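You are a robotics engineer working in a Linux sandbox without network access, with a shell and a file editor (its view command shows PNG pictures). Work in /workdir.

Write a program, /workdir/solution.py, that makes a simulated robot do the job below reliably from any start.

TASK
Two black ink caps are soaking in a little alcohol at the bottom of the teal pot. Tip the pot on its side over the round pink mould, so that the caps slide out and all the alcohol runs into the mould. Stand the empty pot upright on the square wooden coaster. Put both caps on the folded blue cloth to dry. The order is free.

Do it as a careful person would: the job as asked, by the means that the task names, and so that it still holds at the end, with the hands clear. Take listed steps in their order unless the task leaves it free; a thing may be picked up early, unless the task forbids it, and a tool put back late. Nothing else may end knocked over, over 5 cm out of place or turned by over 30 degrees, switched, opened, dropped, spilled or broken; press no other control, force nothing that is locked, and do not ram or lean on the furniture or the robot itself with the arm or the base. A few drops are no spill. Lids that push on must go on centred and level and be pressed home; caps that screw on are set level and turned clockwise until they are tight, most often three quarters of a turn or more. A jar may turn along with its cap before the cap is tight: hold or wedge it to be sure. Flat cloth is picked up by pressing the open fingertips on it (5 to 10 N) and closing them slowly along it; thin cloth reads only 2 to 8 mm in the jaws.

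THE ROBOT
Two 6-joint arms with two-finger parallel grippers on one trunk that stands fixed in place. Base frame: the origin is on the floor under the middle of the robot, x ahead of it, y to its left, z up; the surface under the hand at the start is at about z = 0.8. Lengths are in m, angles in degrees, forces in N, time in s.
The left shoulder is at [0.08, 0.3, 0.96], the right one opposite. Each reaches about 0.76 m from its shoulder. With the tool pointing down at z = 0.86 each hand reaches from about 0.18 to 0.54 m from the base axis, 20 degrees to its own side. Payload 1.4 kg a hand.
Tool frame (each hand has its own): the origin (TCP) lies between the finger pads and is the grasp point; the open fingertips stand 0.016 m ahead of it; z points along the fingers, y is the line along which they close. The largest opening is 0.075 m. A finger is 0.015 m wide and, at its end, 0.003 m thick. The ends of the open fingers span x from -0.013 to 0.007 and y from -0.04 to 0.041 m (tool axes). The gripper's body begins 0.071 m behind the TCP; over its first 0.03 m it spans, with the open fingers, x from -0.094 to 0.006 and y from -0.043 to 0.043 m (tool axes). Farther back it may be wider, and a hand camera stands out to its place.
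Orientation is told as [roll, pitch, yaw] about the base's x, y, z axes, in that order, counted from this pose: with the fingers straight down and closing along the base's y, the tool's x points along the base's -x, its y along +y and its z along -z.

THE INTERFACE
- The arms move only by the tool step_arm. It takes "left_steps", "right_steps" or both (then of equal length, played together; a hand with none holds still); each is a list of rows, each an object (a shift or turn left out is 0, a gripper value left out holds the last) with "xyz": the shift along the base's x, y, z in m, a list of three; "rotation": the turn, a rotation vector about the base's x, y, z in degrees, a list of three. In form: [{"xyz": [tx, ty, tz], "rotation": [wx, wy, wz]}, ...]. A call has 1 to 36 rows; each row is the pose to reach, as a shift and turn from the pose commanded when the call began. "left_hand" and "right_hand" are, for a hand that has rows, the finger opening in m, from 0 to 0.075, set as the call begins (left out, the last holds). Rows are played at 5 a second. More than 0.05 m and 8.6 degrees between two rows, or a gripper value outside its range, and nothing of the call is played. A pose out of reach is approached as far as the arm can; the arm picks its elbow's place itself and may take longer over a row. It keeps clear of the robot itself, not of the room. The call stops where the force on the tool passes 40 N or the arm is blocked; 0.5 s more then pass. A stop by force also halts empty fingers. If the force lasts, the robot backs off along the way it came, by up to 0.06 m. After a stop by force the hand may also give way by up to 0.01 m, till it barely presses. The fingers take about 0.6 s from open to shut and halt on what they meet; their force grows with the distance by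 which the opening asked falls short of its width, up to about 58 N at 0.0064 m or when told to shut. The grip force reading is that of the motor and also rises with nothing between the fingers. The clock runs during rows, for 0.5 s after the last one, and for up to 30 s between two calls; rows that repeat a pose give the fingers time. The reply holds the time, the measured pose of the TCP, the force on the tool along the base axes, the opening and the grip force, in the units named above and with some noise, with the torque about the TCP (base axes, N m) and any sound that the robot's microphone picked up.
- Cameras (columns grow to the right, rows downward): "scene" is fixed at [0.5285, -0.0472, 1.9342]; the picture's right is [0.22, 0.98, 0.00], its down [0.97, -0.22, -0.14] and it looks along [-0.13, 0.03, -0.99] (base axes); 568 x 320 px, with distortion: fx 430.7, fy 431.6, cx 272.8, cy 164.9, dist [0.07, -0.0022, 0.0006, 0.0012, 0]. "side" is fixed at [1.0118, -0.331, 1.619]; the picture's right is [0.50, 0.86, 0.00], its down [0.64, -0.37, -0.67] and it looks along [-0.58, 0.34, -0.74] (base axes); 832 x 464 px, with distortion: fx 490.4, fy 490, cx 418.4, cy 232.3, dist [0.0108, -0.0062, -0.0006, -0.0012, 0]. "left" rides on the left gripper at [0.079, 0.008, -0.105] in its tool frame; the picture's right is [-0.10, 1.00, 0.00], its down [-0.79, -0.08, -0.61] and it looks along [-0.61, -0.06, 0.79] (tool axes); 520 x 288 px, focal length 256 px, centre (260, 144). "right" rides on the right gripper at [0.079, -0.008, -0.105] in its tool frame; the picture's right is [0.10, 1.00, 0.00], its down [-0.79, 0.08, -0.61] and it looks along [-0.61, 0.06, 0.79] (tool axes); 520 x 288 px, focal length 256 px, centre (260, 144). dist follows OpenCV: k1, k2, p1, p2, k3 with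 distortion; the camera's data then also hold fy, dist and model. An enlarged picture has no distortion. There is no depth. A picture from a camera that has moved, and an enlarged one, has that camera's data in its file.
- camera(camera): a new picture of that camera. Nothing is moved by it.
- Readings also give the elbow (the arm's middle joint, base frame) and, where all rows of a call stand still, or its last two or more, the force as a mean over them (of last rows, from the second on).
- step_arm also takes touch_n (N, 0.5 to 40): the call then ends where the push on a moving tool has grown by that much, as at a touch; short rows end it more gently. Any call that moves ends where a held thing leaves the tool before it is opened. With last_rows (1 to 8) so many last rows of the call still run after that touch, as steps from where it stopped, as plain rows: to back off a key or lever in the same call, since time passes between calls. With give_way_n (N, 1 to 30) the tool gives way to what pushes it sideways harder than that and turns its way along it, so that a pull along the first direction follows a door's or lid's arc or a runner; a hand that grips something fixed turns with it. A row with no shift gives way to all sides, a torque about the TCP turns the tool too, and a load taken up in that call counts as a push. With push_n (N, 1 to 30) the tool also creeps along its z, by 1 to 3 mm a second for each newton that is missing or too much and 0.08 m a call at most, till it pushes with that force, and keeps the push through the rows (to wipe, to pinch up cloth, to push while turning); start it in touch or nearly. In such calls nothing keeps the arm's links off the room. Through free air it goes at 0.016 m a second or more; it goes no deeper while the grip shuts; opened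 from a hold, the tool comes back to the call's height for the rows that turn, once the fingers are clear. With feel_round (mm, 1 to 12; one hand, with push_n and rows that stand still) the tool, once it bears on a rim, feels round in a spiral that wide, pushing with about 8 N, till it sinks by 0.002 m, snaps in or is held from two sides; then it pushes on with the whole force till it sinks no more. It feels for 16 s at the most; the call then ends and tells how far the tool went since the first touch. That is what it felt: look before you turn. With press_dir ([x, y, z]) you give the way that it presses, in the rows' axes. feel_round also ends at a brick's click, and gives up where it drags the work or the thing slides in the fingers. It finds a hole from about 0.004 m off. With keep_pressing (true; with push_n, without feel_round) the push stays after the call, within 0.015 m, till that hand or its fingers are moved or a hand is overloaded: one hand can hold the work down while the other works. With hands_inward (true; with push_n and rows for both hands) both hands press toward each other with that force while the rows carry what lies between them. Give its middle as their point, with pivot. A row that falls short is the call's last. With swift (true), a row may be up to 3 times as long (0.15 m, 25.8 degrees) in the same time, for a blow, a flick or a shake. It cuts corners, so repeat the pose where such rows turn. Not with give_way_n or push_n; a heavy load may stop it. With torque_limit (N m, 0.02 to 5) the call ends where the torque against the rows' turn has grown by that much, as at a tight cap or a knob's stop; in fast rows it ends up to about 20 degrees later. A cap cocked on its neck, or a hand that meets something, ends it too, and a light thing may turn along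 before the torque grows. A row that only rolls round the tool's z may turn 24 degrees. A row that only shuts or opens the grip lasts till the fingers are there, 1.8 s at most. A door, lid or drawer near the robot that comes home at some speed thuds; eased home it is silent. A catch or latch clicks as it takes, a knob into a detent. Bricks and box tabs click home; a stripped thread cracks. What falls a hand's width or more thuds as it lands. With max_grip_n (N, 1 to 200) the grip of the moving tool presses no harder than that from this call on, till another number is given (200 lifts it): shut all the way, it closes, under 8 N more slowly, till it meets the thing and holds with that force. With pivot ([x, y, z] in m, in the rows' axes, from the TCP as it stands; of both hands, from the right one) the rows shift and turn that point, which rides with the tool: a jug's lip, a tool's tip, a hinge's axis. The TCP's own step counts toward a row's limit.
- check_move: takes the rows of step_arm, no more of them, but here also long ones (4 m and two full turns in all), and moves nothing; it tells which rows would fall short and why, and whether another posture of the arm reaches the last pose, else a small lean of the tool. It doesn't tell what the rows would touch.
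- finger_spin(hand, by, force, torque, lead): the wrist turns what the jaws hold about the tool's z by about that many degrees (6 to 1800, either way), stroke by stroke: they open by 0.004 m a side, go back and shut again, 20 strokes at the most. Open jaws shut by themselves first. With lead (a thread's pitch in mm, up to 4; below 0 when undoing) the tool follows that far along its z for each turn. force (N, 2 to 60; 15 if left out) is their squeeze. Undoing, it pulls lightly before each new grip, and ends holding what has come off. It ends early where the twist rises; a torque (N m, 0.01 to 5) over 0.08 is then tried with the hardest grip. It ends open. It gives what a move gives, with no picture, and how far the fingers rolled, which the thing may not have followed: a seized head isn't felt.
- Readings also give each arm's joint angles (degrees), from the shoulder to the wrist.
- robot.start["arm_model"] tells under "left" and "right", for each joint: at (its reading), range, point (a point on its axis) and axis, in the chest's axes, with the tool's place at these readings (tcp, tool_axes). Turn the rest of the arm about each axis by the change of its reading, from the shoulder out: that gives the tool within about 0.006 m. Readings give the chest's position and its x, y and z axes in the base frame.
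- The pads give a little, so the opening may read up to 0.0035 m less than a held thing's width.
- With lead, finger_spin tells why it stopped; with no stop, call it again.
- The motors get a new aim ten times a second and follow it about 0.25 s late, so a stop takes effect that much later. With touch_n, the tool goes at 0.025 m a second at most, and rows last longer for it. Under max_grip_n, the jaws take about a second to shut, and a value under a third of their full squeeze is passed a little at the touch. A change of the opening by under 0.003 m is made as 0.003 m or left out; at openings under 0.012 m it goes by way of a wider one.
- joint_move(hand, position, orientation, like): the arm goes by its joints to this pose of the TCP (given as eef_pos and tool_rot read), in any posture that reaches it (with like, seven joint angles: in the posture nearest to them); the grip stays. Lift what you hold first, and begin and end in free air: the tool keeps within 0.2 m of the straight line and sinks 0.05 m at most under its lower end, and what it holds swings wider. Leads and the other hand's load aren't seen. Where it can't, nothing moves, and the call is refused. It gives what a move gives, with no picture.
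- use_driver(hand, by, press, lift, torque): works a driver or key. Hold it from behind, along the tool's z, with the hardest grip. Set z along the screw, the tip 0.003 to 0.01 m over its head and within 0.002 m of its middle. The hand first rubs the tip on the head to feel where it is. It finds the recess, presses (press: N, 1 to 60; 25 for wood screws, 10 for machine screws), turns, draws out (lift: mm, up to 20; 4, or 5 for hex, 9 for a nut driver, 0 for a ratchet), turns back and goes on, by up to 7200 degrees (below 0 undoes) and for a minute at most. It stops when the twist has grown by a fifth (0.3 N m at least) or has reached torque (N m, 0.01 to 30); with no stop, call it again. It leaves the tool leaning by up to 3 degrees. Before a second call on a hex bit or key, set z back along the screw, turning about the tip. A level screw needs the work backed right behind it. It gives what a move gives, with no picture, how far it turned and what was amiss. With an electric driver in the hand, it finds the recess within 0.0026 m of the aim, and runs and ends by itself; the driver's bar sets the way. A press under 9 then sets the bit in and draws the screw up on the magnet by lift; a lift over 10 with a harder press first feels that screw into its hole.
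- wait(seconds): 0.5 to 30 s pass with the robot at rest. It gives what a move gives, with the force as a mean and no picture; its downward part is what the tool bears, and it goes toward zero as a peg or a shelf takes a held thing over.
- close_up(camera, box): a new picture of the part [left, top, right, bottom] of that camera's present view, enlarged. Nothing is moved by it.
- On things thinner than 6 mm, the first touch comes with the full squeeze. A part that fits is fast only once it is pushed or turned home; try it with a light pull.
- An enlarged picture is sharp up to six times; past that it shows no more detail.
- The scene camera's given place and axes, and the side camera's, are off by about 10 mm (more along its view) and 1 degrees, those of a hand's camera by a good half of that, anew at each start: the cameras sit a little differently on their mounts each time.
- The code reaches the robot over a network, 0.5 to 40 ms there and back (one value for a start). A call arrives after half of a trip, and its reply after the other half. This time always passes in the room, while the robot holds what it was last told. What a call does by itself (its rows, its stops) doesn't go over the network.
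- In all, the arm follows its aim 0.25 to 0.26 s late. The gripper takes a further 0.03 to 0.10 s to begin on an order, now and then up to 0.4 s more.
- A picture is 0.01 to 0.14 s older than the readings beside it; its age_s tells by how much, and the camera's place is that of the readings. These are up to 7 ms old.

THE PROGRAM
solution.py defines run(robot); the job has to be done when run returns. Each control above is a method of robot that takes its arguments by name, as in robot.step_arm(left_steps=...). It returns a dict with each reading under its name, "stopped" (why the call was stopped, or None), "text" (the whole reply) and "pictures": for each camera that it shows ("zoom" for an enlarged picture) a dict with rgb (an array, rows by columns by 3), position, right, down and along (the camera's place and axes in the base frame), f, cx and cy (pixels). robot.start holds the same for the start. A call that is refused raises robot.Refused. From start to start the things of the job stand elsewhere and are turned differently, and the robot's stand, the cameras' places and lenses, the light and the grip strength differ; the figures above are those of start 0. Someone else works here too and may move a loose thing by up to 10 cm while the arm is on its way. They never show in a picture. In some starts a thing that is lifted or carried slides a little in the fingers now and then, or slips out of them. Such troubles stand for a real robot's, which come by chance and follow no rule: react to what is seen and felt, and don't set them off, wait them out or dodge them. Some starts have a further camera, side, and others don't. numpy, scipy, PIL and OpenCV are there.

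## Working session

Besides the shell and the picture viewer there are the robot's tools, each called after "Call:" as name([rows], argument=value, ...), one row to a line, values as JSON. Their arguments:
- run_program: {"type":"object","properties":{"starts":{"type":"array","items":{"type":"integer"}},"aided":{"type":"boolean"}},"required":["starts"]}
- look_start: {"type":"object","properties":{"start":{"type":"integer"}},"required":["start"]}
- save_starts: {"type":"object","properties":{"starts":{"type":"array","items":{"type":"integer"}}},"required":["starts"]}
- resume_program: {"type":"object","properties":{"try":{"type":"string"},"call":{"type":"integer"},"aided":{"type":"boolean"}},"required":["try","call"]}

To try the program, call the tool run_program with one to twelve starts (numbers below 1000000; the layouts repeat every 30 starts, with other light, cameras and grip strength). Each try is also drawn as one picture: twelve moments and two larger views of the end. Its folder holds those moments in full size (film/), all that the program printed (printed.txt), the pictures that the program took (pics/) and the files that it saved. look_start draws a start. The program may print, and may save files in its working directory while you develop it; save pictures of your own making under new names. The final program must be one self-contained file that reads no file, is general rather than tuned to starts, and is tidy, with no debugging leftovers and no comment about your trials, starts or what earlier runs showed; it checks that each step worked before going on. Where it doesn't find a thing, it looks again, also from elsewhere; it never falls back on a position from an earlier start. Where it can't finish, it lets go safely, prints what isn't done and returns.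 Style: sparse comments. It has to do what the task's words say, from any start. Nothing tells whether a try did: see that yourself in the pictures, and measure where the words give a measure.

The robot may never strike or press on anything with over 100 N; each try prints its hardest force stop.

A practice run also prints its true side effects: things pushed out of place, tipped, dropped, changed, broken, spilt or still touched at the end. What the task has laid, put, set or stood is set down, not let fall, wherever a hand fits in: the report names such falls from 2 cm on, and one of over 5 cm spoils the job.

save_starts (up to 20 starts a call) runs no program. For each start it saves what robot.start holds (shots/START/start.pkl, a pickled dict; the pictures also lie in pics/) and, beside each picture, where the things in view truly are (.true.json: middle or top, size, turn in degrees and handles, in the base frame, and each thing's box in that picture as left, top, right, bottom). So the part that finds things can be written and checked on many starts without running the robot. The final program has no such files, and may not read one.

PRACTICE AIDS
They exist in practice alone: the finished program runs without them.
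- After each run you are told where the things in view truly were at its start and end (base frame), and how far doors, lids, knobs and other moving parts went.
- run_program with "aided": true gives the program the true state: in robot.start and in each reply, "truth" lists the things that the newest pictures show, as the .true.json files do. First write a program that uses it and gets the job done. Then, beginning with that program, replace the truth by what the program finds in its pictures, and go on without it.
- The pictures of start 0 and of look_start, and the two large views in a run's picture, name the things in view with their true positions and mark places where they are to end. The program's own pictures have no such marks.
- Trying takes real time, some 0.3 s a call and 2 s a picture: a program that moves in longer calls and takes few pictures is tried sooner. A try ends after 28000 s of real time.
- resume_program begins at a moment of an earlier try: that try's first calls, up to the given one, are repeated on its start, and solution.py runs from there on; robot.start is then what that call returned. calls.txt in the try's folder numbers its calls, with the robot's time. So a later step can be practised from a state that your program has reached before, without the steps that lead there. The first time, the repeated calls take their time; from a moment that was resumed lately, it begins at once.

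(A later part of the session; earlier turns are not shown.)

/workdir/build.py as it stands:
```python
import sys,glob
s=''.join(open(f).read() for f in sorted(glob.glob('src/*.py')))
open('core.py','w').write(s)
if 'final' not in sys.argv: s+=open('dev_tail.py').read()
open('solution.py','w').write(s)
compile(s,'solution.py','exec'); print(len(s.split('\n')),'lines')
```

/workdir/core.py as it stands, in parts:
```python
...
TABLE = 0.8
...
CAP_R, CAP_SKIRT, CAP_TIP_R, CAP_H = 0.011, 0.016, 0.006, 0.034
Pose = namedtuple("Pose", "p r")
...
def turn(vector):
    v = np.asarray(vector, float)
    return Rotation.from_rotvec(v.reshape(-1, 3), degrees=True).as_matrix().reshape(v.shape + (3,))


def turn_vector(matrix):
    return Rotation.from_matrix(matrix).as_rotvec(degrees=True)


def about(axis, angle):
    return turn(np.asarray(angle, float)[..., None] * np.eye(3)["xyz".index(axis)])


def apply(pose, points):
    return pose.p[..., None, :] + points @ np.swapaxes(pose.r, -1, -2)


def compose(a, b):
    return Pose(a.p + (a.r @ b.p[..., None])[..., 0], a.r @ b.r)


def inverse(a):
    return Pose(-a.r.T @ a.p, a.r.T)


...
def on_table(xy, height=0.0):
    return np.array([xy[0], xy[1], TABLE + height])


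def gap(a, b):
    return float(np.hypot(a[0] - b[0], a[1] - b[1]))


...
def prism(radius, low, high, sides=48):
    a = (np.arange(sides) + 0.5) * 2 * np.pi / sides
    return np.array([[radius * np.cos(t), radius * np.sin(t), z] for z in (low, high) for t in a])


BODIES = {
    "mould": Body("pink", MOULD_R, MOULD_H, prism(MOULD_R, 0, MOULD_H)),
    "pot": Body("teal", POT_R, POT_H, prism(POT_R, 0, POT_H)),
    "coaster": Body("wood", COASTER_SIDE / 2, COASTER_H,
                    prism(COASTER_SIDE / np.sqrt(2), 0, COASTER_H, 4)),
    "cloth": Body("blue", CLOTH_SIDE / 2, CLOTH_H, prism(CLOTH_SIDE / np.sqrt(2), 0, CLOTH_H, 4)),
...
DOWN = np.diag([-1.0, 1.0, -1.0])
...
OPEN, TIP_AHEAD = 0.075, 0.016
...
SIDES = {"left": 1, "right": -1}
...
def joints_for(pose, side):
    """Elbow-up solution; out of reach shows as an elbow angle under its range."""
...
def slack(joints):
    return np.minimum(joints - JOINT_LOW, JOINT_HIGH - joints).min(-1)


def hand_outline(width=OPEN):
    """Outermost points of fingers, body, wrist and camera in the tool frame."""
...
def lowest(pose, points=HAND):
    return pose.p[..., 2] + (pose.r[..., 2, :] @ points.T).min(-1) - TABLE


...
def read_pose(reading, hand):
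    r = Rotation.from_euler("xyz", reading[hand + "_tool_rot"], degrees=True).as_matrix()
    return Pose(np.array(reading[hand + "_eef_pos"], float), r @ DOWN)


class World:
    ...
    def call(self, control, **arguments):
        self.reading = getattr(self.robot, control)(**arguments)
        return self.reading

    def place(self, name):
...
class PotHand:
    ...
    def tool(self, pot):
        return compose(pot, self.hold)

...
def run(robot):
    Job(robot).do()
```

Call:
run_program(starts=[1,0], aided=true)

```text
start 1: the program ran to its end; ended at 7 s after 4 calls; force stops 0; side effects: none; picture: runs/008_start1/film.png
truly, at the start (base frame, m): tool pot middle [0.43, -0.05, 0.837], turned -90.0 degrees; coaster mould middle [0.411, 0.06, 0.807], turned -178.0 degrees; wooden coaster middle [0.444, -0.211, 0.806], turned 172.0 degrees; ink bottle cap middle [0.43, -0.063, 0.821], turned -90.0 degrees; folded cleaning cloth middle [0.38, 0.387, 0.81], turned -47.0 degrees; ink bottle cap middle [0.565, -0.346, 0.873], turned -86.0 degrees; white ink bottle middle [0.565, -0.346, 0.843], turned -86.0 degrees; mixing cup middle [0.565, 0.37, 0.833], turned -94.0 degrees; ink bottle cap middle [0.561, -0.401, 0.873], turned -71.0 degrees; teal ink bottle middle [0.561, -0.401, 0.843], turned -71.0 degrees; ink bottle cap middle [0.561, -0.458, 0.873], turned -70.0 degrees; blue ink bottle middle [0.561, -0.458, 0.843], turned -70.0 degrees; mixing cup middle [0.575, 0.455, 0.833], turned -108.0 degrees; red ink bottle middle [0.647, -0.373, 0.843], turned -89.0 degrees; ink bottle cap middle [0.563, -0.519, 0.873], turned -89.0 degrees; ink bottle cap middle [0.646, -0.429, 0.873], turned -69.0 degrees
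truly, at the end (base frame, m): tool pot middle [0.43, -0.05, 0.837], turned -90.0 degrees; coaster mould middle [0.411, 0.06, 0.807], turned -178.0 degrees; wooden coaster middle [0.444, -0.211, 0.806], turned 172.0 degrees; ink bottle cap middle [0.43, -0.063, 0.821], turned -90.0 degrees; folded cleaning cloth middle [0.38, 0.387, 0.81], turned -47.0 degrees; ink bottle cap middle [0.561, -0.458, 0.873], turned -70.0 degrees; ink bottle cap middle [0.561, -0.401, 0.873], turned -71.0 degrees; ink bottle cap middle [0.563, -0.519, 0.873], turned -89.0 degrees; blue ink bottle middle [0.561, -0.458, 0.843], turned -70.0 degrees; ink bottle cap middle [0.565, -0.346, 0.873], turned -86.0 degrees; teal ink bottle middle [0.561, -0.401, 0.843], turned -71.0 degrees; ink bottle cap middle [0.562, -0.576, 0.873], turned -106.0 degrees; purple ink bottle middle [0.563, -0.519, 0.843], turned -89.0 degrees; mixing cup middle [0.575, 0.455, 0.833], turned -108.0 degrees; white ink bottle middle [0.565, -0.346, 0.843], turned -86.0 degrees; mixing cup middle [0.565, 0.37, 0.833], turned -94.0 degrees
                                   ~~~~~~~~~^^^^^^^^^^^^^^^^^^^^^^^^^^^^^^^
  File "solution.py", line 386, in read_pose
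    r = Rotation.from_euler("xyz", reading[hand + "_tool_rot"], degrees=True).as_matrix()
                                   ~~~~~~~^^^^^^^^^^^^^^^^^^^^
KeyError: 'left_tool_rot'

start 0: the program ran to its end; ended at 7 s after 4 calls; force stops 0; side effects: none; picture: runs/008_start0/film.png
truly, at the start (base frame, m): tool pot middle [0.53, -0.05, 0.837], turned -90.0 degrees; coaster mould middle [0.466, 0.088, 0.807], turned -92.0 degrees; wooden coaster middle [0.565, -0.3, 0.806], turned 6.0 degrees; ink bottle cap middle [0.53, -0.063, 0.821], turned -90.0 degrees; folded cleaning cloth middle [0.468, 0.376, 0.81], turned -128.0 degrees; ink bottle cap middle [0.53, -0.037, 0.821], turned -90.0 degrees; ink bottle cap middle [0.665, -0.346, 0.873], turned -86.0 degrees; white ink bottle middle [0.665, -0.346, 0.843], turned -86.0 degrees; mixing cup middle [0.665, 0.37, 0.833], turned -94.0 degrees; ink bottle cap middle [0.661, -0.401, 0.873], turned -71.0 degrees; teal ink bottle middle [0.661, -0.401, 0.843], turned -71.0 degrees; ink bottle cap middle [0.661, -0.458, 0.873], turned -70.0 degrees; blue ink bottle middle [0.661, -0.458, 0.843], turned -70.0 degrees; mixing cup middle [0.675, 0.455, 0.833], turned -108.0 degrees; ink bottle cap middle [0.663, -0.519, 0.873], turned -89.0 degrees; purple ink bottle middle [0.663, -0.519, 0.843], turned -89.0 degrees
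truly, at the end (base frame, m): tool pot middle [0.53, -0.05, 0.837], turned -90.0 degrees; coaster mould middle [0.466, 0.088, 0.807], turned -92.0 degrees; wooden coaster middle [0.565, -0.3, 0.806], turned 6.0 degrees; ink bottle cap middle [0.53, -0.063, 0.821], turned -90.0 degrees; folded cleaning cloth middle [0.468, 0.376, 0.81], turned -128.0 degrees; ink bottle cap middle [0.53, -0.037, 0.821], turned -90.0 degrees; ink bottle cap middle [0.661, -0.458, 0.873], turned -70.0 degrees; ink bottle cap middle [0.661, -0.401, 0.873], turned -71.0 degrees; ink bottle cap middle [0.663, -0.519, 0.873], turned -89.0 degrees; blue ink bottle middle [0.661, -0.458, 0.843], turned -70.0 degrees; teal ink bottle middle [0.661, -0.401, 0.843], turned -71.0 degrees; ink bottle cap middle [0.665, -0.346, 0.873], turned -86.0 degrees; ink bottle cap middle [0.662, -0.576, 0.873], turned -106.0 degrees; purple ink bottle middle [0.663, -0.519, 0.843], turned -89.0 degrees; mixing cup middle [0.665, 0.37, 0.833], turned -94.0 degrees; mixing cup middle [0.675, 0.455, 0.833], turned -108.0 degrees
                                   ~~~~~~~~~^^^^^^^^^^^^^^^^^^^^^^^^^^^^^^^
  File "solution.py", line 386, in read_pose
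    r = Rotation.from_euler("xyz", reading[hand + "_tool_rot"], degrees=True).as_matrix()
                                   ~~~~~~~^^^^^^^^^^^^^^^^^^^^
KeyError: 'left_tool_rot'
```

```bash
cd /workdir && python3 - <<'E'
s=open('src/c_world.py').read()
s=s.replace('''        self.reading = getattr(self.robot, control)(**arguments)
        return self.reading
''','''        reply = getattr(self.robot, control)(**arguments)
        self.reading = {**self.reading, **reply}
        return reply
''')
open('src/c_world.py','w').write(s)
E
python3 build.py; cat > mock.py <<'E'
"""Crude stand-in robot for catching program errors offline."""
import pickle,json,sys
from core import *
class Mock:
    class Refused(Exception): pass
    def __init__(s,n,events=None):
        st=pickle.load(open(f'shots/{n}/start.pkl','rb')); s.pics=st['pictures']
        T={t['name']:t for c in('scene','side') for t in json.load(open(f'shots/{n}/pics/000_{c}.true.json'))['things']}
        N={'mould':'coaster mould','pot':'tool pot','coaster':'wooden coaster','cloth':'folded cleaning cloth'}
        s.B={k:Pose(on_table(T[v]['centre']),about('z',T[v]['yaw'])) for k,v in N.items()}
        s.tool={h:read_pose(st,h) for h in SIDES}; s.w={h:OPEN for h in SIDES}; s.held={}; s.t=0; s.n=0
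        s.rng=np.random.default_rng(n); s.events=events; s.low=1; s.force={h:200 for h in SIDES}
        s.start={**s.read(),'pictures':s.pics}
    def read(s):
        o={'stopped':None,'text':'','time_s':s.t}
        for h,p in s.tool.items():
            o.update({h+'_eef_pos':list(p.p),h+'_tool_rot':list(Rotation.from_matrix(p.r@DOWN).as_euler('xyz',degrees=True)),h+'_gripper_width':s.w[h],h+'_wrist_force':[0,0,0],h+'_gripper_force':0})
        return o
    def wait(s,seconds): s.t+=seconds; return s.read()
    def cap(s,xy,z,standing):
        r=about('z',s.rng.uniform(0,360))@about('y',0 if standing else 105)
        return Pose(on_table(xy,z+(0.017 if standing else 0.0075))-r[:,2]*0.017,r)
    def floor(s,p):
        for k,r,z in(('mould',.05,.004),('cloth',.09,.02),('coaster',.06,.012)):
            if gap(p,s.B[k].p)<r: return z
        return 0
    def drop(s,h):
        k,_=s.held.pop(h); p=s.B[k]; z=s.floor(p.p)
        if k=='pot': print('  mock: pot left',round((p.p[2]-TABLE-z)*1000),'mm up, from coaster',round(gap(p.p,s.B['coaster'].p)*1000)); s.B[k]=Pose(on_table(p.p,z),np.eye(3))
        else:
            m=p.p+p.r[:,2]*0.017; z=s.floor(m); print('  mock:',k,'left',round((m[2]-TABLE-z)*1000),'mm up on level',z); s.B[k]=s.cap(m,z,p.r[2,2]>0.9)
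    def step_arm(s,**k):
        s.n+=1
        for h in SIDES:
            rows=k.get(h+'_steps')
            if not rows: continue
            assert len(rows)<=36
            if h+'_hand' in k:
                w=k[h+'_hand']; assert 0<=w<=0.075
                if h in s.held and w>s.w[h]: s.drop(h)
                if h not in s.held:
                    old,s.w[h]=s.w[h],w
                    for n,b in s.B.items():
                        if n!='pot' and n[:3]!='cap': continue
                        q=apply(inverse(s.tool[h]),(b.p+b.r[:,2]*(0.058 if n=='pot' else 0.017))[None])[0]
                        d=0.067 if n=='pot' else 0.012 if b.r[2,2]>0.9 else 0.033 if abs(b.r[:,2]@s.tool[h].r[:,1])>0.7 else 0.021
                        if w<d<old and abs(q[0])<0.02 and abs(q[1])<old/2 and abs(q[2])<0.025:
                            s.w[h]=d; s.held[h]=(n,compose(inverse(s.tool[h]),b)); break
            o=s.tool[h]; lp,lr=np.zeros(3),np.eye(3)
            for r in rows:
                p,R=np.array(r['xyz']),turn(r['rotation'])
                if np.linalg.norm(p-lp)>0.05 or np.linalg.norm(turn_vector(R@lr.T))>8.6: raise s.Refused('row too long')
                lp,lr=p,R; s.tool[h]=Pose(o.p+p,R@o.r); s.t+=0.2
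                j=joints_for(s.tool[h],SIDES[h])
                if slack(j)<-1: print('  mock: out of reach',s.n,h,j.round())
                if lowest(s.tool[h],hand_outline(s.w[h]))<0: print('  mock: in table',s.n,h)
                if h in s.held:
                    n,rel=s.held[h]; s.B[n]=compose(s.tool[h],rel)
                    if n=='pot' and s.B[n].r[2,2]<-0.45 and 'cap0' not in s.B:
                        while True:
                            c=s.rng.uniform(-.036,.036,(2,2))
                            if gap(*c)>0.03 and np.hypot(*c.T).max()<0.035: break
                        for i in(0,1): s.B[f'cap{i}']=s.cap(s.B['mould'].p[:2]+c[i],0.004,s.rng.random()<0.25)
        if s.events: s.events(s)
        return s.read()
    def camera(s,camera):
        c=dict(s.pics[camera]); c.pop('dist',None); c.pop('fy',None)
        if camera in SIDES:
            P=compose(s.tool[camera],compose(inverse(read_pose(s.start,camera)),Pose(np.array(c['position']),np.array([c['right'],c['down'],c['along']]).T)))
            c.update(position=P.p,right=P.r[:,0],down=P.r[:,1],along=P.r[:,2])
        P=Pose(np.array(c['position']),np.array([c['right'],c['down'],c['along']]).T); H,W=c['rgb'].shape[:2]
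        im=np.full((2*H,2*W,3),(190,182,175),np.uint8)
        def draw(pts,col):
            q=(pts-P.p)@P.r
            if q[:,2].min()>0.01: cv2.fillConvexPoly(im,cv2.convexHull(((q[:,:2]/q[:,2:]*c['f']+[c['cx'],c['cy']])*32-8).astype(np.int32)),col,cv2.LINE_8,4)
        for n,col in(('cloth',(60,90,150)),('coaster',(170,130,80)),('mould',(165,115,135)),('pot',(55,100,98))): draw(apply(s.B[n],BODIES[n].points),col)
        for n in s.B:
            if n[:3]=='cap': draw(apply(s.B[n],prism(CAP_R,0,CAP_SKIRT)),(22,22,22)); draw(apply(s.B[n],prism(CAP_TIP_R,0,CAP_H)),(22,22,22))
        if camera in SIDES:
            for g in(1,-1):
                w=s.w[camera]/2; draw(apply(s.tool[camera],np.array([(.006,w+.002,.016),(-.009,w,.016),(.007,w,-.06),(.007,w+.022,-.06),(-.095,w+.022,-.05)])*[1,g,1]),(40,40,40))
        c['rgb']=cv2.resize(im,(W,H),interpolation=cv2.INTER_AREA)
        return {'pictures':{camera:c}}
if __name__=='__main__':
    import solution
    for n in sys.argv[1:]: m=Mock(int(n)); solution.run(m); print('calls',m.n,'time',round(m.t))
E
python3 mock.py 1; grep -v ' mv ' log.txt | cut -c1-200 | tail -40
```

```text
926 lines
era=name)["pictures"][name]
              ~~~~~~~~~^^^^^^^^^^^^^^^^^^^^^^^
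  File "/workdir/solution.py", line 406, in call
    reply = getattr(self.robot, control)(**arguments)
  File "/workdir/solution.py", line 886, in f
    for l in o['text'].split('\n'):
             ~^^^^^^^^
KeyError: 'text'

calls 2 time 5
3 Traceback (most recent call last):
  File "/workdir/solution.py", line 921, in run
    _run(_R(robot))
    ~~~~^^^^^^^^^^^
  File "/workdir/solution.py", line 869, in run
    Job(robot).do()
    ~~~~~~~~~~~~~^^
  File "/workdir/solution.py", line 845, in do
    self.survey()
    ~~~~~~~~~~~^^
  File "/workdir/solution.py", line 832, in survey
    self.overview()
    ~~~~~~~~~~~~~^^
  File "/workdir/solution.py", line 822, in overview
    seen.update(self.world.look(camera, names)[1])
                ~~~~~~~~~~~~~~~^^^^^^^^^^^^^^^
  File "/workdir/solution.py", line 896, in g
    r = f(s, *a, **k)
  File "/workdir/solution.py", line 502, in look
    view, camera = self.shoot(camera_name)
                   ~~~~~~~~~~^^^^^^^^^^^^^
  File "/workdir/solution.py", line 451, in shoot
    picture = self.call("camera", camera=name)["pictures"][name]
              ~~~~~~~~~^^^^^^^^^^^^^^^^^^^^^^^
  File "/workdir/solution.py", line 406, in call
    reply = getattr(self.robot, control)(**arguments)
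  File "/workdir/solution.py", line 886, in f
    for l in o['text'].split('\n'):
             ~^^^^^^^^
KeyError: 'text'

3 cpu 0.04142059999999992
```

```bash
cd /workdir && sed -i "s/o\['text'\].split/o.get('text', '').split/" dev_tail.py && python3 build.py && python3 mock.py 1; grep -v ' mv ' log.txt | cut -c1-160 | tail -32
```

```text
926 lines
  mock: pot left -4 mm up, from coaster 2
calls 65 time 136
53 look side mould:0.62[410.5  60.4] coaster:1.00[ 443.4 -208.6]
54 hold True p [-0.3  0.1 58. ] r [-0.1 -0.  -0.2] tilt 0.0 None
57 look left mould:0.33[410.5  60.5]
58 look scene coaster:1.00[ 443.3 -208.5] mould:0.96[410.5  60.5]
59 look side mould:0.66[410.5  60.5] coaster:1.00[ 443.3 -208.5]
60 hold True p [-0.3  0.1 58. ] r [-0.1 -0.  -0.3] tilt 30.0 None
63 look left mould:0.34[410.4  60.5]
64 look scene coaster:1.00[ 443.3 -208.4] mould:0.84[410.4  60.5]
65 look side mould:0.72[410.4  60.5] coaster:1.00[ 443.3 -208.4]
66 hold True p [-0.3  0.1 58. ] r [-0.1 -0.  -0.4] tilt 54.0 None
69 hold True p [-0.3  0.1 58. ] r [-0.1 -0.  -0.4] tilt 72.0 None
72 hold True p [-0.3  0.1 58. ] r [-0.1 -0.  -0.5] tilt 86.0 None
75 hold True p [-0.3  0.1 58. ] r [-0.1 -0.  -0.5] tilt 102.0 None
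78 hold True p [-0.3  0.1 58. ] r [-0.1 -0.  -0.7] tilt 115.0 None
81 hold True p [-0.3  0.1 58. ] r [-0.1 -0.1 -0.8] tilt 123.0 None
87 == right 86.60000000000065
93 == carry 96.00000000000078
98 look left coaster:0.74[ 443.2 -208.4]
99 look scene mould:1.00[410.5  60.6] coaster:0.74[ 443.2 -208.4]
100 look side mould:1.00[410.5  60.6] coaster:0.79[ 443.2 -208.3]
101 hold True p [-0.3  0.1 58. ] r [-0.1 -0.  -0.9] tilt 0.0 None
101 == stand 102.20000000000087
105    forget pot 15
105 == let_go 105.60000000000092
110 look right pot:0.77[ 442.9 -208.5]
112 look scene cloth:1.00[379.4 384.2] mould:1.00[410.4  60.5] coaster:0.74[ 443.2 -208.4] pot:1.00[ 442.4 -208.2]
113 look side cloth:0.99[379.4 384.1] mould:1.00[410.4  60.5] coaster:0.79[ 443.2 -208.4] pot:1.00[ 442.3 -208.1]
115 look left coaster:0.43[ 443.1 -208.6] mould:0.99[410.4  60.4] pot:0.44[ 442.3 -208. ]
117 look left mould:1.00[410.5  60.2] coaster:0.35[ 443.3 -208.8]
119 look left mould:1.00[410.6  60.2] cloth:0.31[379.7 383.9]
121 look left cloth:0.79[379.6 384.3]
121 cpu 17.093156149000002
```

Call:
run_program(starts=[1,0], aided=true)

```text
start 1: the program ran to its end; ended at 194 s after 145 calls; force stops 0; side effects: none; picture: runs/009_start1/film.png
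truly, at the start (base frame, m): tool pot middle [0.43, -0.05, 0.837], turned -90.0 degrees; coaster mould middle [0.411, 0.06, 0.807], turned -178.0 degrees; wooden coaster middle [0.444, -0.211, 0.806], turned 172.0 degrees; ink bottle cap middle [0.43, -0.063, 0.821], turned -90.0 degrees; folded cleaning cloth middle [0.38, 0.387, 0.81], turned -47.0 degrees; ink bottle cap middle [0.565, -0.346, 0.873], turned -86.0 degrees; white ink bottle middle [0.565, -0.346, 0.843], turned -86.0 degrees; mixing cup middle [0.565, 0.37, 0.833], turned -94.0 degrees; ink bottle cap middle [0.561, -0.401, 0.873], turned -71.0 degrees; teal ink bottle middle [0.561, -0.401, 0.843], turned -71.0 degrees; ink bottle cap middle [0.561, -0.458, 0.873], turned -70.0 degrees; blue ink bottle middle [0.561, -0.458, 0.843], turned -70.0 degrees; mixing cup middle [0.575, 0.455, 0.833], turned -108.0 degrees; red ink bottle middle [0.647, -0.373, 0.843], turned -89.0 degrees; ink bottle cap middle [0.563, -0.519, 0.873], turned -89.0 degrees; ink bottle cap middle [0.646, -0.429, 0.873], turned -69.0 degrees
truly, at the end (base frame, m): tool pot middle [0.593, 0.182, 0.837], turned -66.0 degrees; coaster mould middle [0.411, 0.06, 0.807], turned -178.0 degrees; wooden coaster middle [0.444, -0.211, 0.806], turned 172.0 degrees; ink bottle cap middle [0.393, 0.064, 0.813], turned 94.0 degrees; folded cleaning cloth middle [0.38, 0.387, 0.81], turned -47.0 degrees; ink bottle cap middle [0.435, 0.065, 0.813], turned 175.0 degrees; drive socket middle [0.7, 0.203, 0.896], turned to 0.0 degrees (shut 0.0, open 360.0); cup turner middle [0.699, 0.133, 0.869], turned -90.0 degrees; turner switch middle [0.7, 0.254, 0.941], turned to -12.0 degrees (shut -12.0, open 12.0); mixing cup middle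 [0.565, 0.37, 0.833], turned -94.0 degrees; turner arm middle [0.7, 0.045, 0.896], turned 90.0 degrees; mixing cup middle [0.575, 0.455, 0.833], turned -108.0 degrees; mixing cup middle [0.805, 0.35, 0.833], turned -81.0 degrees; black tumbler middle [0.7, -0.065, 0.895], turned 90.0 degrees; parchment sheet middle [0.715, -0.111, 0.801], its own corners [[0.552, 0.072, 0.8], [0.574, -0.312, 0.805], [0.879, -0.294, 0.805], [0.856, 0.09, 0.8]], 100% lying open; fast hardener bottle middle [0.932, 0.175, 0.869], turned -78.0 degrees
truly, parts that move: drive socket turns from 0 (shut) to 360 (open) degrees: 0 at the start, 0 to 0 on the way, 0 at the end; turner switch turns from -12 (shut) to 12 (open) degrees: -12 at the start, -12 to -12 on the way, -12 at the end
olution.py", line 896, in g
    r = f(s, *a, **k)
  File "solution.py", line 590, in follow
    raise Setback(f"the {self.hand} arm was stopped: {stopped}")
<run_path>.Setback: the right arm was stopped: stopped in row 13 (right hand): the arm was blocked; the commanded pose is now the measured one

start 0: the program ran to its end; ended at 212 s after 140 calls; force stops 0; side effects: none; picture: runs/009_start0/film.png
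truly, at the start (base frame, m): tool pot middle [0.53, -0.05, 0.837], turned -90.0 degrees; coaster mould middle [0.466, 0.088, 0.807], turned -92.0 degrees; wooden coaster middle [0.565, -0.3, 0.806], turned 6.0 degrees; ink bottle cap middle [0.53, -0.063, 0.821], turned -90.0 degrees; folded cleaning cloth middle [0.468, 0.376, 0.81], turned -128.0 degrees; ink bottle cap middle [0.53, -0.037, 0.821], turned -90.0 degrees; ink bottle cap middle [0.665, -0.346, 0.873], turned -86.0 degrees; white ink bottle middle [0.665, -0.346, 0.843], turned -86.0 degrees; mixing cup middle [0.665, 0.37, 0.833], turned -94.0 degrees; ink bottle cap middle [0.661, -0.401, 0.873], turned -71.0 degrees; teal ink bottle middle [0.661, -0.401, 0.843], turned -71.0 degrees; ink bottle cap middle [0.661, -0.458, 0.873], turned -70.0 degrees; blue ink bottle middle [0.661, -0.458, 0.843], turned -70.0 degrees; mixing cup middle [0.675, 0.455, 0.833], turned -108.0 degrees; ink bottle cap middle [0.663, -0.519, 0.873], turned -89.0 degrees; purple ink bottle middle [0.663, -0.519, 0.843], turned -89.0 degrees
truly, at the end (base frame, m): tool pot middle [0.57, -0.3, 0.849], turned -126.0 degrees; coaster mould middle [0.466, 0.088, 0.807], turned -92.0 degrees; wooden coaster middle [0.565, -0.3, 0.806], turned 6.0 degrees; ink bottle cap middle [0.448, 0.096, 0.813], turned 70.0 degrees; folded cleaning cloth middle [0.468, 0.376, 0.81], turned -128.0 degrees; ink bottle cap middle [0.481, 0.11, 0.813], turned 161.0 degrees; mixing cup middle [0.665, 0.37, 0.833], turned -94.0 degrees; mixing cup middle [0.675, 0.455, 0.833], turned -108.0 degrees; sponge middle [0.67, 0.61, 0.816]; ink bottle cap middle [0.661, -0.458, 0.873], turned -70.0 degrees; ink bottle cap middle [0.661,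 -0.401, 0.873], turned -71.0 degrees; turner switch middle [0.8, 0.254, 0.941], turned to -12.0 degrees (shut -12.0, open 12.0); ink bottle cap middle [0.663, -0.519, 0.873], turned -89.0 degrees; blue ink bottle middle [0.661, -0.458, 0.843], turned -70.0 degrees; teal ink bottle middle [0.661, -0.401, 0.843], turned -71.0 degrees; ink bottle cap middle [0.665, -0.346, 0.873], turned -86.0 degrees
truly, parts that move: drive socket turns from 0 (shut) to 360 (open) degrees: 0 at the start, 0 to 0 on the way, 0 at the end; turner switch turns from -12 (shut) to 12 (open) degrees: -12 at the start, -12 to -12 on the way, -12 at the end
```

```bash
cd /workdir && grep -v 'look s' runs/009_start1/log.txt | cut -c1-190 | grep -v '^ ' | sed 's/  */ /g' | head -150 | cut -c1-150
```

```text
1 mv l 6 [282.2 450.1 976.4] err [ 2.2 0.1 -3.6] 0.3 q [33 9 96 76 0 3] w 75.0 F [2.8, 1.1, 0.1]
2 mv r 6 [ 281.1 -451.5 978.3] err [ 1.1 -1.5 -1.7] 0.4 q [-34 9 96 76 0 -4] w 75.0 F [2.7, -1.0, 1.3]
5 mv l 9 [354.9 85.7 957.7] err [-3.1 1.2 5.2] 0.5 q [-36 21 84 65 -1 4] w 75.0 F [-2.8, 2.2, -1.5]
8 forget coaster 300
8 look left pot:0.72[-6.8 -4.7] mould:0.86[-4.7 -3.7] coaster:0.63[230.8 334.3]
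9 mv l 8 [357.5 47.8 957.4] err [ 1.4 -0.6 0.2] 1.0 q [-56 28 83 68 27 57] w 75.0 F [-0.9, 1.4, 0.3]
10 forget coaster 300
12 look left mould:0.86[-0.5 1.6] pot:0.49[-3.2 0.3]
13 mv l 14 [400.1 110.5 951.1] err [-0.6 -1. -6.1] 1.3 q [-13 30 81 70 -27 -55] w 75.0 F [3.1, -0.2, -0.5]
16 look left mould:0.92[1.6 0.7] pot:0.40[-0.7 -1.4]
17 tips left [-1.2 0.1 -0.2 -1.3 2.6 1.6 4.7 1.1 1.1 -0.2 0.2 -0.1] [0.7 0.3 0.5 0.7 0.4 1.1 1.4 1.2 1.2 0.4 0.4 0.4]
18 mv l 18 [ 220.5 294.4 1115.4] err [ 2. -2. 6.] 0.6 q [ -7 -50 110 81 -10 98] w 75.0 F [-0.6, 0.6, 2.3]
19 mv r 11 [358.6 15.4 955. ] err [-3.9 -1.5 4. ] 0.5 q [ 50 37 61 70 -6 -10] w 75.0 F [-3.6, -4.4, -2.6]
22 look right mould:0.92[2.6 1.4] pot:0.47[ 1.2 -0.6]
23 mv r 10 [406.6 14.5 959.5] err [2.8 2.9 2.3] 1.3 q [29 39 65 68 25 73] w 75.0 F [-3.2, -1.8, -0.6]
25 forget coaster 300
26 forget coaster 300
26 look right mould:0.84[ 0.8 -0.5] pot:0.41[-1.3 -2.9] coaster:0.53[251. 432.9]
27 mv r 17 [362. 50. 946.9] err [ 0.1 0.3 -10.3] 1.2 q [ 63 40 67 67 -27 -70] w 75.0 F [1.8, 5.7, 1.1]
28 forget coaster 300
30 look right mould:0.78[ 0.4 -1.1]
31 tips right [-1.4 0.4 0.1 1.3 1.1 5.9 -0.3 -2.2 -0.5 0.2 -0.1 0.2] [0.4 0.3 0.5 0.6 0.5 1. 1.4 1.2 1.2 0.3 0.4 0.4]
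31 == take 55.4
32 mv r 12 [ 359.1 -100. 907.4] err [1.2 0.5 9.4] 1.0 q [ 34 -10 155 -28 -1 0] w 75.0 F [-1.4, 1.0, 3.4]
33 mv r 1 [ 359.1 -100.8 893.5] err [ 0.6 -0.5 -1.7] 0.3 q [ 34 -7 156 -33 -1 0] w 75.0 F [-1.2, 0.7, 2.4]
34 mv r 1 [ 358.5 -100.4 883.5] err [0.6 0.1 0.5] 0.2 q [ 34 -4 157 -36 0 0] w 75.0 F [-1.6, 0.5, 2.0]
35 look right pot:0.71[-0.4 -2.1]
36 mv r 1 [362.5 -97. 870.3] err [-4.9 -2.8 -4.8] 0.8 q [ 34 0 157 -40 0 0] w 75.0 F [-2.1, -0.6, 1.0]
37 mv r 1 [376.1 -88.5 866.7] err [ 0.5 -0.2 0.7] 0.2 q [ 34 5 154 -43 0 0] w 75.0 F [-2.0, -2.3, 1.6]
38 look right pot:0.78[ 0.2 -1.7]
39 mv r 1 [387.2 -81.8 863.1] err [ 0.5 -0.4 -0.4] 0.2 q [ 34 9 152 -44 0 0] w 75.0 F [-2.7, -2.1, 1.2]
40 mv r 1 [396.5 -73.6 861. ] err [-0.4 0.4 1. ] 0.5 q [ 34 11 149 -44 0 0] w 75.0 F [-2.2, -2.0, 1.1]
41 look right pot:0.70[ 0.3 -1.4]
42 mv r 1 [409.5 -65.2 863.8] err [1.5 1.3 3.8] 0.5 q [ 34 13 146 -43 0 0] w 75.0 F [-2.2, -1.9, 1.1]
43 mv r 1 [419.7 -59. 858.9] err [ 0.5 -0.1 -0.1] 0.1 q [ 34 16 143 -42 0 0] w 75.0 F [-2.7, -1.3, 1.0]
44 mv r 1 [430.8 -51.6 858.2] err [ 0.5 -0.2 0.2] 0.3 q [ 34 19 139 -41 0 0] w 75.0 F [-1.8, -1.6, 1.7]
45 mv r 6 [430.7 -51. 858.4] err [-0.1 0.6 0.2] 0.2 q [ 34 19 139 -41 0 0] w 66.3 F [-1.4, -2.8, 0.7]
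46 hold True p [ 1. -0.3 57.3] r [ 0.6 2.9 -0.2] tilt 3.1 (0, array([0.7, 0.1, 0.6]), [0.8, 0.875])
46 == pour 79.7
46 plan [[0.0, 145.0, -35.0], [42.0, 145.0, -20.0], [72.0, 146.25, -5.0], [93.0, 150.0, 0.0], [115.0, 150.0, 0.0], [127.0, 150.0, 0.0]] 24.8
46 == carry 79.7
47 mv r 1 [423.2 -56.3 862.7] err [-10.4 -6.4 -24.5] 4.2 q [ 34 15 135 -26 0 0] w 66.3 F [0.3, 0.9, -4.5]
48 mv r 1 [431.4 -51.3 883.6] err [-2.2 -1.4 -3.7] 1.1 q [ 34 13 134 -26 0 0] w 66.3 F [0.9, -0.3, -4.9]
49 mv r 1 [445.1 -16.8 899.4] err [ 3.5 3.2 12.1] 3.1 q [ 27 19 122 -19 30 -15] w 66.3 F [-4.5, -1.0, -1.5]
50 mv r 1 [452.6 10.7 890.3] err [3.2 1.1 3.1] 0.5 q [ 26 33 98 11 51 -44] w 66.3 F [-5.1, -1.0, -2.0]
51 mv r 1 [461.4 29. 889.5] err [ 6.2 -2.7 2.2] 0.7 q [ 26 53 59 59 60 -79] w 66.3 F [-6.8, -2.2, -2.9]
52 mv r 1 [455. 32.4 882.1] err [-0.2 0.6 -5.2] 0.8 q [ 26 53 61 57 60 -78] w 66.3 F [4.3, 1.6, -1.7]
53 mv r 1 [454.9 32.2 881.1] err [-0.3 0.5 -6.1] 0.5 q [ 26 52 62 55 60 -77] w 66.3 F [6.9, 1.4, -3.2]
54 mv r 1 [453.1 31.3 885.2] err [-2.1 -0.5 -2.1] 0.7 q [ 26 52 63 56 60 -77] w 66.3 F [3.1, 0.5, -3.5]
55 mv r 1 [454.6 31.7 885.3] err [-0.6 -0. 2. ] 0.2 q [ 26 52 63 55 60 -77] w 66.3 F [3.4, 0.5, -2.9]
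56 look left mould:0.84[ 3.5 -2.3]
58 forget coaster 300
59 hold True p [ 0.1 -0.1 57.7] r [ 0.1 0.4 -0.1] tilt 2.4 (4, array([ 4.2, -3.3, 2.7]), [0.823, 0.904])
60 mv r 1 [460.9 26.9 892.3] err [1.1 0.9 2. ] 1.1 q [ 28 50 59 61 50 -87] w 66.3 F [6.5, 2.0, -2.0]
61 mv r 1 [458.9 25.7 893. ] err [-1.6 0.2 0.3] 0.9 q [ 32 47 60 62 35 -91] w 66.3 F [2.8, 1.5, -3.7]
62 look left mould:0.96[ 3.7 -2.7]
63 forget coaster 300
64 forget coaster 300
65 hold True p [ 0.2 0. 58. ] r [-0.8 -0.7 -0.2] tilt 30.1 (30, array([ 3.4, -3.2, 1.4]), [0.818, 0.93])
66 mv r 1 [457.3 26.3 883.3] err [-2.2 0.2 0.3] 0.9 q [ 36 46 63 59 25 -95] w 66.3 F [5.8, 4.4, -1.8]
67 mv r 1 [458. 27.8 877.9] err [1. 0.1 4.5] 1.2 q [ 40 46 64 59 12 -97] w 66.3 F [4.0, 2.9, -0.7]
68 look left mould:0.96[ 3.9 -2.9]
69 forget coaster 300
70 forget coaster 300
71 hold True p [ 0.3 -0.4 57.4] r [-0.5 0.2 -0.2] tilt 53.2 (54, array([ 3.4, -4.6, 1.2]), [0.804, 0.926])
72 mv r 1 [457.5 28.4 877.9] err [-0.3 0.9 4.8] 0.7 q [ 41 46 64 58 11 -96] w 66.3 F [1.9, 0.8, -1.2]
73 mv r 1 [458. 28.6 875.8] err [0.2 1.2 2.8] 0.7 q [ 41 46 64 58 11 -96] w 66.3 F [1.6, 0.8, 0.8]
74 mv r 1 [454.5 30.3 867.6] err [-0.5 0.8 -0.1] 1.1 q [ 44 48 63 59 1 -96] w 66.3 F [-0.4, -0.7, -0.7]
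75 mv r 1 [453.7 32.5 859.7] err [ 1. 0.2 -1.6] 0.3 q [ 48 52 59 62 -8 -98] w 66.3 F [-1.1, -2.1, -2.2]
76 hold True p [ 0.4 0.1 57.4] r [-0.4 2. -0.6] tilt 70.2 (73, array([ 3.5, -3.8, 0.3]), [0.796, 0.91])
77 mv r 1 [450.6 36.6 858.3] err [0.1 1.3 0.3] 0.4 q [ 51 54 58 64 -17 -98] w 66.3 F [-1.7, -3.7, -2.2]
78 mv r 1 [447.9 38.1 855.4] err [ 0.1 0.2 -2. ] 0.7 q [ 53 55 60 61 -24 -98] w 66.3 F [0.3, 0.9, -0.6]
79 hold True p [ 0.5 -0.1 57.6] r [-0.2 1.6 -0.9] tilt 86.1 (88, array([ 3.3, -3.8, 0.6]), [0.806, 0.903])
80 mv r 1 [445. 40.3 858.5] err [ 0.9 -0. -0.7] 0.3 q [ 55 55 63 58 -31 -96] w 66.3 F [0.8, 1.5, -1.4]
81 mv r 1 [439.4 42.9 864.4] err [ 0.1 -0.1 3.1] 0.5 q [ 58 56 65 56 -40 -93] w 66.3 F [0.3, -0.6, 0.1]
82 hold True p [ 0.4 0. 57.5] r [-0.1 1. -1.1] tilt 102.5 (104, array([ 3.2, -3.9, 0.1]), [0.813, 0.924])
83 mv r 1 [435.8 45.9 860.4] err [ 1. 0.3 -2. ] 0.3 q [ 60 58 65 55 -48 -91] w 66.3 F [1.8, 0.9, -0.6]
84 mv r 1 [432.3 45.8 860.4] err [ 0.3 -1.4 -2.3] 0.5 q [ 61 61 64 56 -53 -88] w 66.3 F [-1.0, -5.5, -1.7]
85 hold True p [ 0.1 0.1 58.2] r [-0.3 -0.2 -0.9] tilt 116.2 (117, array([ 4.3, -4.4, 0.7]), [0.809, 0.928])
86 mv r 1 [429.4 49. 863.3] err [0.5 0.2 0.2] 0.6 q [ 62 61 65 55 -56 -88] w 66.3 F [0.0, 1.0, -0.7]
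87 mv r 1 [426.2 49. 868.7] err [-0.4 -1. -0.9] 0.4 q [ 63 62 64 57 -60 -86] w 66.3 F [-2.3, -12.4, 0.2]
88 hold True p [-0. 0.2 58.4] r [-0.2 -0.8 -0.7] tilt 123.6 (123, array([ 4.4, -4.4, 1.2]), [0.819, 0.94])
89 mv r 1 [425.6 51.4 875.3] err [ 1.4 -0. 0.6] 0.6 q [ 63 64 60 60 -63 -83] w 66.3 F [-0.6, -6.1, -1.1]
91 mv r 1 [424.7 50.6 875.9] err [-0.3 -0.9 -6.4] 0.7 q [ 63 64 60 61 -63 -83] w 66.3 F [0.0, -0.6, -2.3]
92 mv r 1 [424.5 51. 882.8] err [-0.1 -0.4 -6.5] 0.6 q [ 63 63 61 62 -63 -84] w 66.3 F [1.2, 3.1, -3.7]
93 mv r 1 [423.5 51.3 894.9] err [-0.7 -0.1 -1.4] 0.4 q [ 63 62 60 63 -63 -84] w 66.3 F [1.0, 2.6, -3.5]
94 == right 138.4
95 mv r 3 [427.6 51.9 899.6] err [-1.1 3.1 4.8] 1.3 q [ 62 58 61 62 -56 -87] w 66.3 F [0.4, 6.4, -2.2]
96 mv r 3 [436.3 42.4 892.6] err [-2. -0.8 -1. ] 0.6 q [ 58 54 60 64 -38 -93] w 66.3 F [0.1, 0.7, -3.9]
97 mv r 3 [450.1 35.8 901.7] err [ 0.4 0.1 11. ] 1.1 q [ 50 54 49 73 -15 -98] w 66.3 F [-2.4, -3.8, -3.5]
98 mv r 3 [456.4 26.6 898.7] err [-0.5 -0.8 -6.1] 1.6 q [ 41 47 57 65 11 -94] w 66.3 F [4.8, 5.8, -0.5]
99 mv r 3 [463.7 23.5 934.1] err [ 3.8 -1.7 11.3] 2.3 q [ 28 46 57 64 48 -84] w 66.3 F [0.0, 0.1, -1.3]
100 mv r 1 [457.5 28.3 912.6] err [ 0.2 1.2 -3.7] 0.8 q [ 25 49 62 56 62 -76] w 66.3 F [-5.7, -1.8, -2.6]
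100 == carry 151.0
101 mv r 1 [458.9 26.8 892.2] err [ 1.2 -0.8 3.8] 0.4 q [ 25 50 66 51 63 -76] w 66.3 F [-1.0, 0.0, -0.4]
102 mv r 1 [537.6 103.9 880.9] err [-5.8 -4.5 -7.4] 1.7 q [ 30 57 62 11 47 -29] w 66.3 F [-5.1, -4.1, -1.6]
103 mv r 1 [598.1 149.2 889.2] err [-31. -39.9 0.9] 11.4 q [ 34 81 14 27 32 -19] w 66.3 F [-0.3, -0.8, 0.2]
104 mv r 1 [597.5 150.6 889.7] err [-95.8 -99.1 1.3] 29.9 q [ 34 81 14 27 32 -18] w 66.3 F [1.3, 0.6, -2.1]
105 mv r 1 [597. 151.2 887.9] err [-96.4 -98.6 -0.5] 29.4 q [ 34 79 18 25 31 -18] w 66.3 F [0.3, -0.7, -0.8]
106 mv r 1 [596.8 152.5 887.2] err [-96.6 -97.3 -1.1] 28.8 q [ 34 81 14 27 30 -18] w 66.3 F [0.7, -0.5, -1.6]
107 mv r 1 [598.3 153.8 888.6] err [-95.1 -95.9 0.3] 28.0 q [ 34 81 14 26 30 -17] w 66.3 F [1.0, -0.6, -1.9]
108 mv r 1 [598.1 155.2 888.3] err [-95.3 -94.5 -0.1] 27.3 q [ 35 81 14 26 29 -17] w 66.3 F [0.3, -0.6, -0.8]
109 forget coaster 300
109 look left coaster:0.99[-4.3 -2.4]
111 forget coaster 300
112 hold True p [ 0.3 -0.3 58.1] r [ 0.3 0.3 -0.7] tilt 0.7 (1, array([10.1, -7.1, 4.7]), [0.825, 0.901])
112 == stand 159.8
113 mv r 1 [598.1 155.1 888.1] err [-5.8 -5.4 0.6] 1.6 q [ 35 80 15 26 29 -17] w 66.3 F [0.3, -0.7, -0.8]
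114 mv r 1 [598.7 155.7 888.5] err [-10.9 -10.4 1.8] 3.1 q [ 35 81 14 26 29 -16] w 66.3 F [-0.1, -0.5, -0.2]
115 mv r 1 [599.3 155.7 889.4] err [-16. -15.9 3.5] 4.6 q [ 35 81 14 26 29 -16] w 66.3 F [1.0, -0.2, -2.9]
116 mv r 1 [599.3 155.6 888.9] err [-21.6 -21.6 3.7] 6.1 q [ 35 81 14 26 28 -16] w 66.3 F [0.7, -0.3, 0.0]
117 mv r 1 [600.3 155.5 888.7] err [-26.4 -27.2 4.3] 6.9 q [ 35 81 14 26 28 -16] w 66.3 F [0.5, -1.1, 1.2]
118 mv r 1 [600.8 155.6 888.9] err [-31.6 -32.6 5.2] 8.3 q [ 35 81 14 26 28 -16] w 66.3 F [0.0, -0.1, 0.2]
119 mv r 1 [600.5 155.7 888.6] err [-37.5 -38. 5.8] 10.0 q [ 35 81 14 26 28 -16] w 66.3 F [1.1, 0.1, 0.3]
120 mv r 1 [601.6 157.1 889.2] err [-42.2 -42.2 7.2] 10.7 q [ 35 81 13 26 27 -15] w 66.3 F [-0.2, -1.2, 0.0]
121 mv r 1 [601.9 157.4 889.7] err [-47.5 -47.4 8.4] 12.4 q [ 35 81 14 25 27 -15] w 66.3 F [-0.7, 0.1, -0.9]
122 mv r 1 [603.1 158. 890. ] err [-52. -52.3 9.5] 13.4 q [ 35 81 14 25 26 -15] w 66.3 F [0.2, -0.2, -0.3]
123 mv r 1 [603.1 158. 890. ] err [-57.7 -57.8 10.2] 15.0 q [ 35 81 14 25 26 -15] w 66.3 F [-1.3, 0.0, -0.5]
124 mv r 1 [602.7 159.1 889.3] err [-63.8 -62.3 10.4] 16.0 q [ 35 80 15 24 25 -14] w 66.3 F [0.0, -0.8, 0.3]
125 mv r 1 [602.3 159.9 889.4] err [-69.9 -67. 11.2] 17.5 q [ 35 81 14 25 25 -14] w 66.3 F [-0.3, -1.0, 0.4]
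126 mv r 1 [603. 161.1 889.2] err [-74.9 -71.3 11.8] 18.4 q [ 36 80 16 23 24 -14] w 66.3 F [-0.6, -0.7, -0.1]
127 mv r 1 [602.7 161.2 889.1] err [-80.8 -76.8 12.5] 20.1 q [ 36 81 13 25 25 -14] w 66.3 F [-0.7, -0.6, -0.1]
128 mv r 1 [602.4 162.3 888.8] err [-86.9 -81.2 12.9] 21.0 q [ 36 81 14 25 24 -13] w 66.3 F [-0.6, -0.9, -1.1]
129 mv r 1 [602.5 163.2 887.7] err [-92.5 -85.8 12.6] 22.6 q [ 36 81 14 24 24 -13] w 66.3 F [-0.2, -0.7, -0.3]
130 mv r 1 [602.8 164.1 887.6] err [-92.2 -84.9 12.6] 21.9 q [ 36 81 14 24 23 -13] w 66.3 F [-0.7, 0.2, -1.0]
131 mv r 1 [602.7 164.2 887.5] err [-92.2 -84.8 12.5] 21.9 q [ 36 81 14 24 23 -13] w 66.3 F [0.4, 0.2, -0.7]
132 mv r 1 [602.8 164.6 887.4] err [-92.1 -84.4 12.3] 21.8 q [ 36 81 16 23 23 -13] w 66.3 F [0.7, -1.2, 0.1]
133 mv r 1 [602.7 165.5 887. ] err [-92.3 -83.5 11.9] 21.2 q [ 36 81 14 24 22 -13] w 66.3 F [-0.7, -0.2, -1.2]
135 mv r 1 [602.2 167.8 884.9] err [-92.7 -81.2 18.9] 20.3 q [ 37 82 14 23 21 -12] w 66.3 F [-0.3, 0.0, 0.5]
137 mv r 1 [601.9 169.4 883.8] err [-93.1 -79.6 17.7] 19.7 q [ 37 81 16 22 20 -11] w 66.3 F [-0.8, -0.3, 0.0]
139 mv r 1 [602.8 171.6 880.7] err [-92.2 -77.4 14.6] 18.2 q [ 37 82 15 22 18 -10] w 66.3 F [0.1, -0.6, -0.2]
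141 mv r 1 [602.2 172.4 877.9] err [-92.8 -76.6 11.8] 17.7 q [ 38 82 14 22 18 -10] w 66.3 F [-0.1, 0.3, 0.1]
141 forget pot 15
141 == let_go 183.9
142 mv r 6 [605.9 176.1 884.9] err [3.8 3.7 7.1] 2.0 q [ 38 81 16 19 17 -10] w 75.0 F [-0.3, 0.3, -0.5]
143 mv r 1 [601.4 170.2 894.7] err [ 6.4 10.9 1.4] 0.9 q [ 37 75 26 16 18 -10] w 75.0 F [-2.8, -2.1, -1.8]
144 mv r 1 [598.8 166.3 894.8] err [14.8 23.6 -6.8] 2.2 q [ 37 74 26 18 18 -10] w 75.0 F [-3.1, -1.3, -3.1]
145 STOPPED stopped in row 13 (right hand): the arm was blocked; the commanded pose is now the measured one
145 Traceback (most recent call last):
<run_path>.Setback: the right arm was stopped: stopped in row 13 (right hand): the arm was blocked; the commanded pose is now the measured one

145 cpu 20.221983707
```

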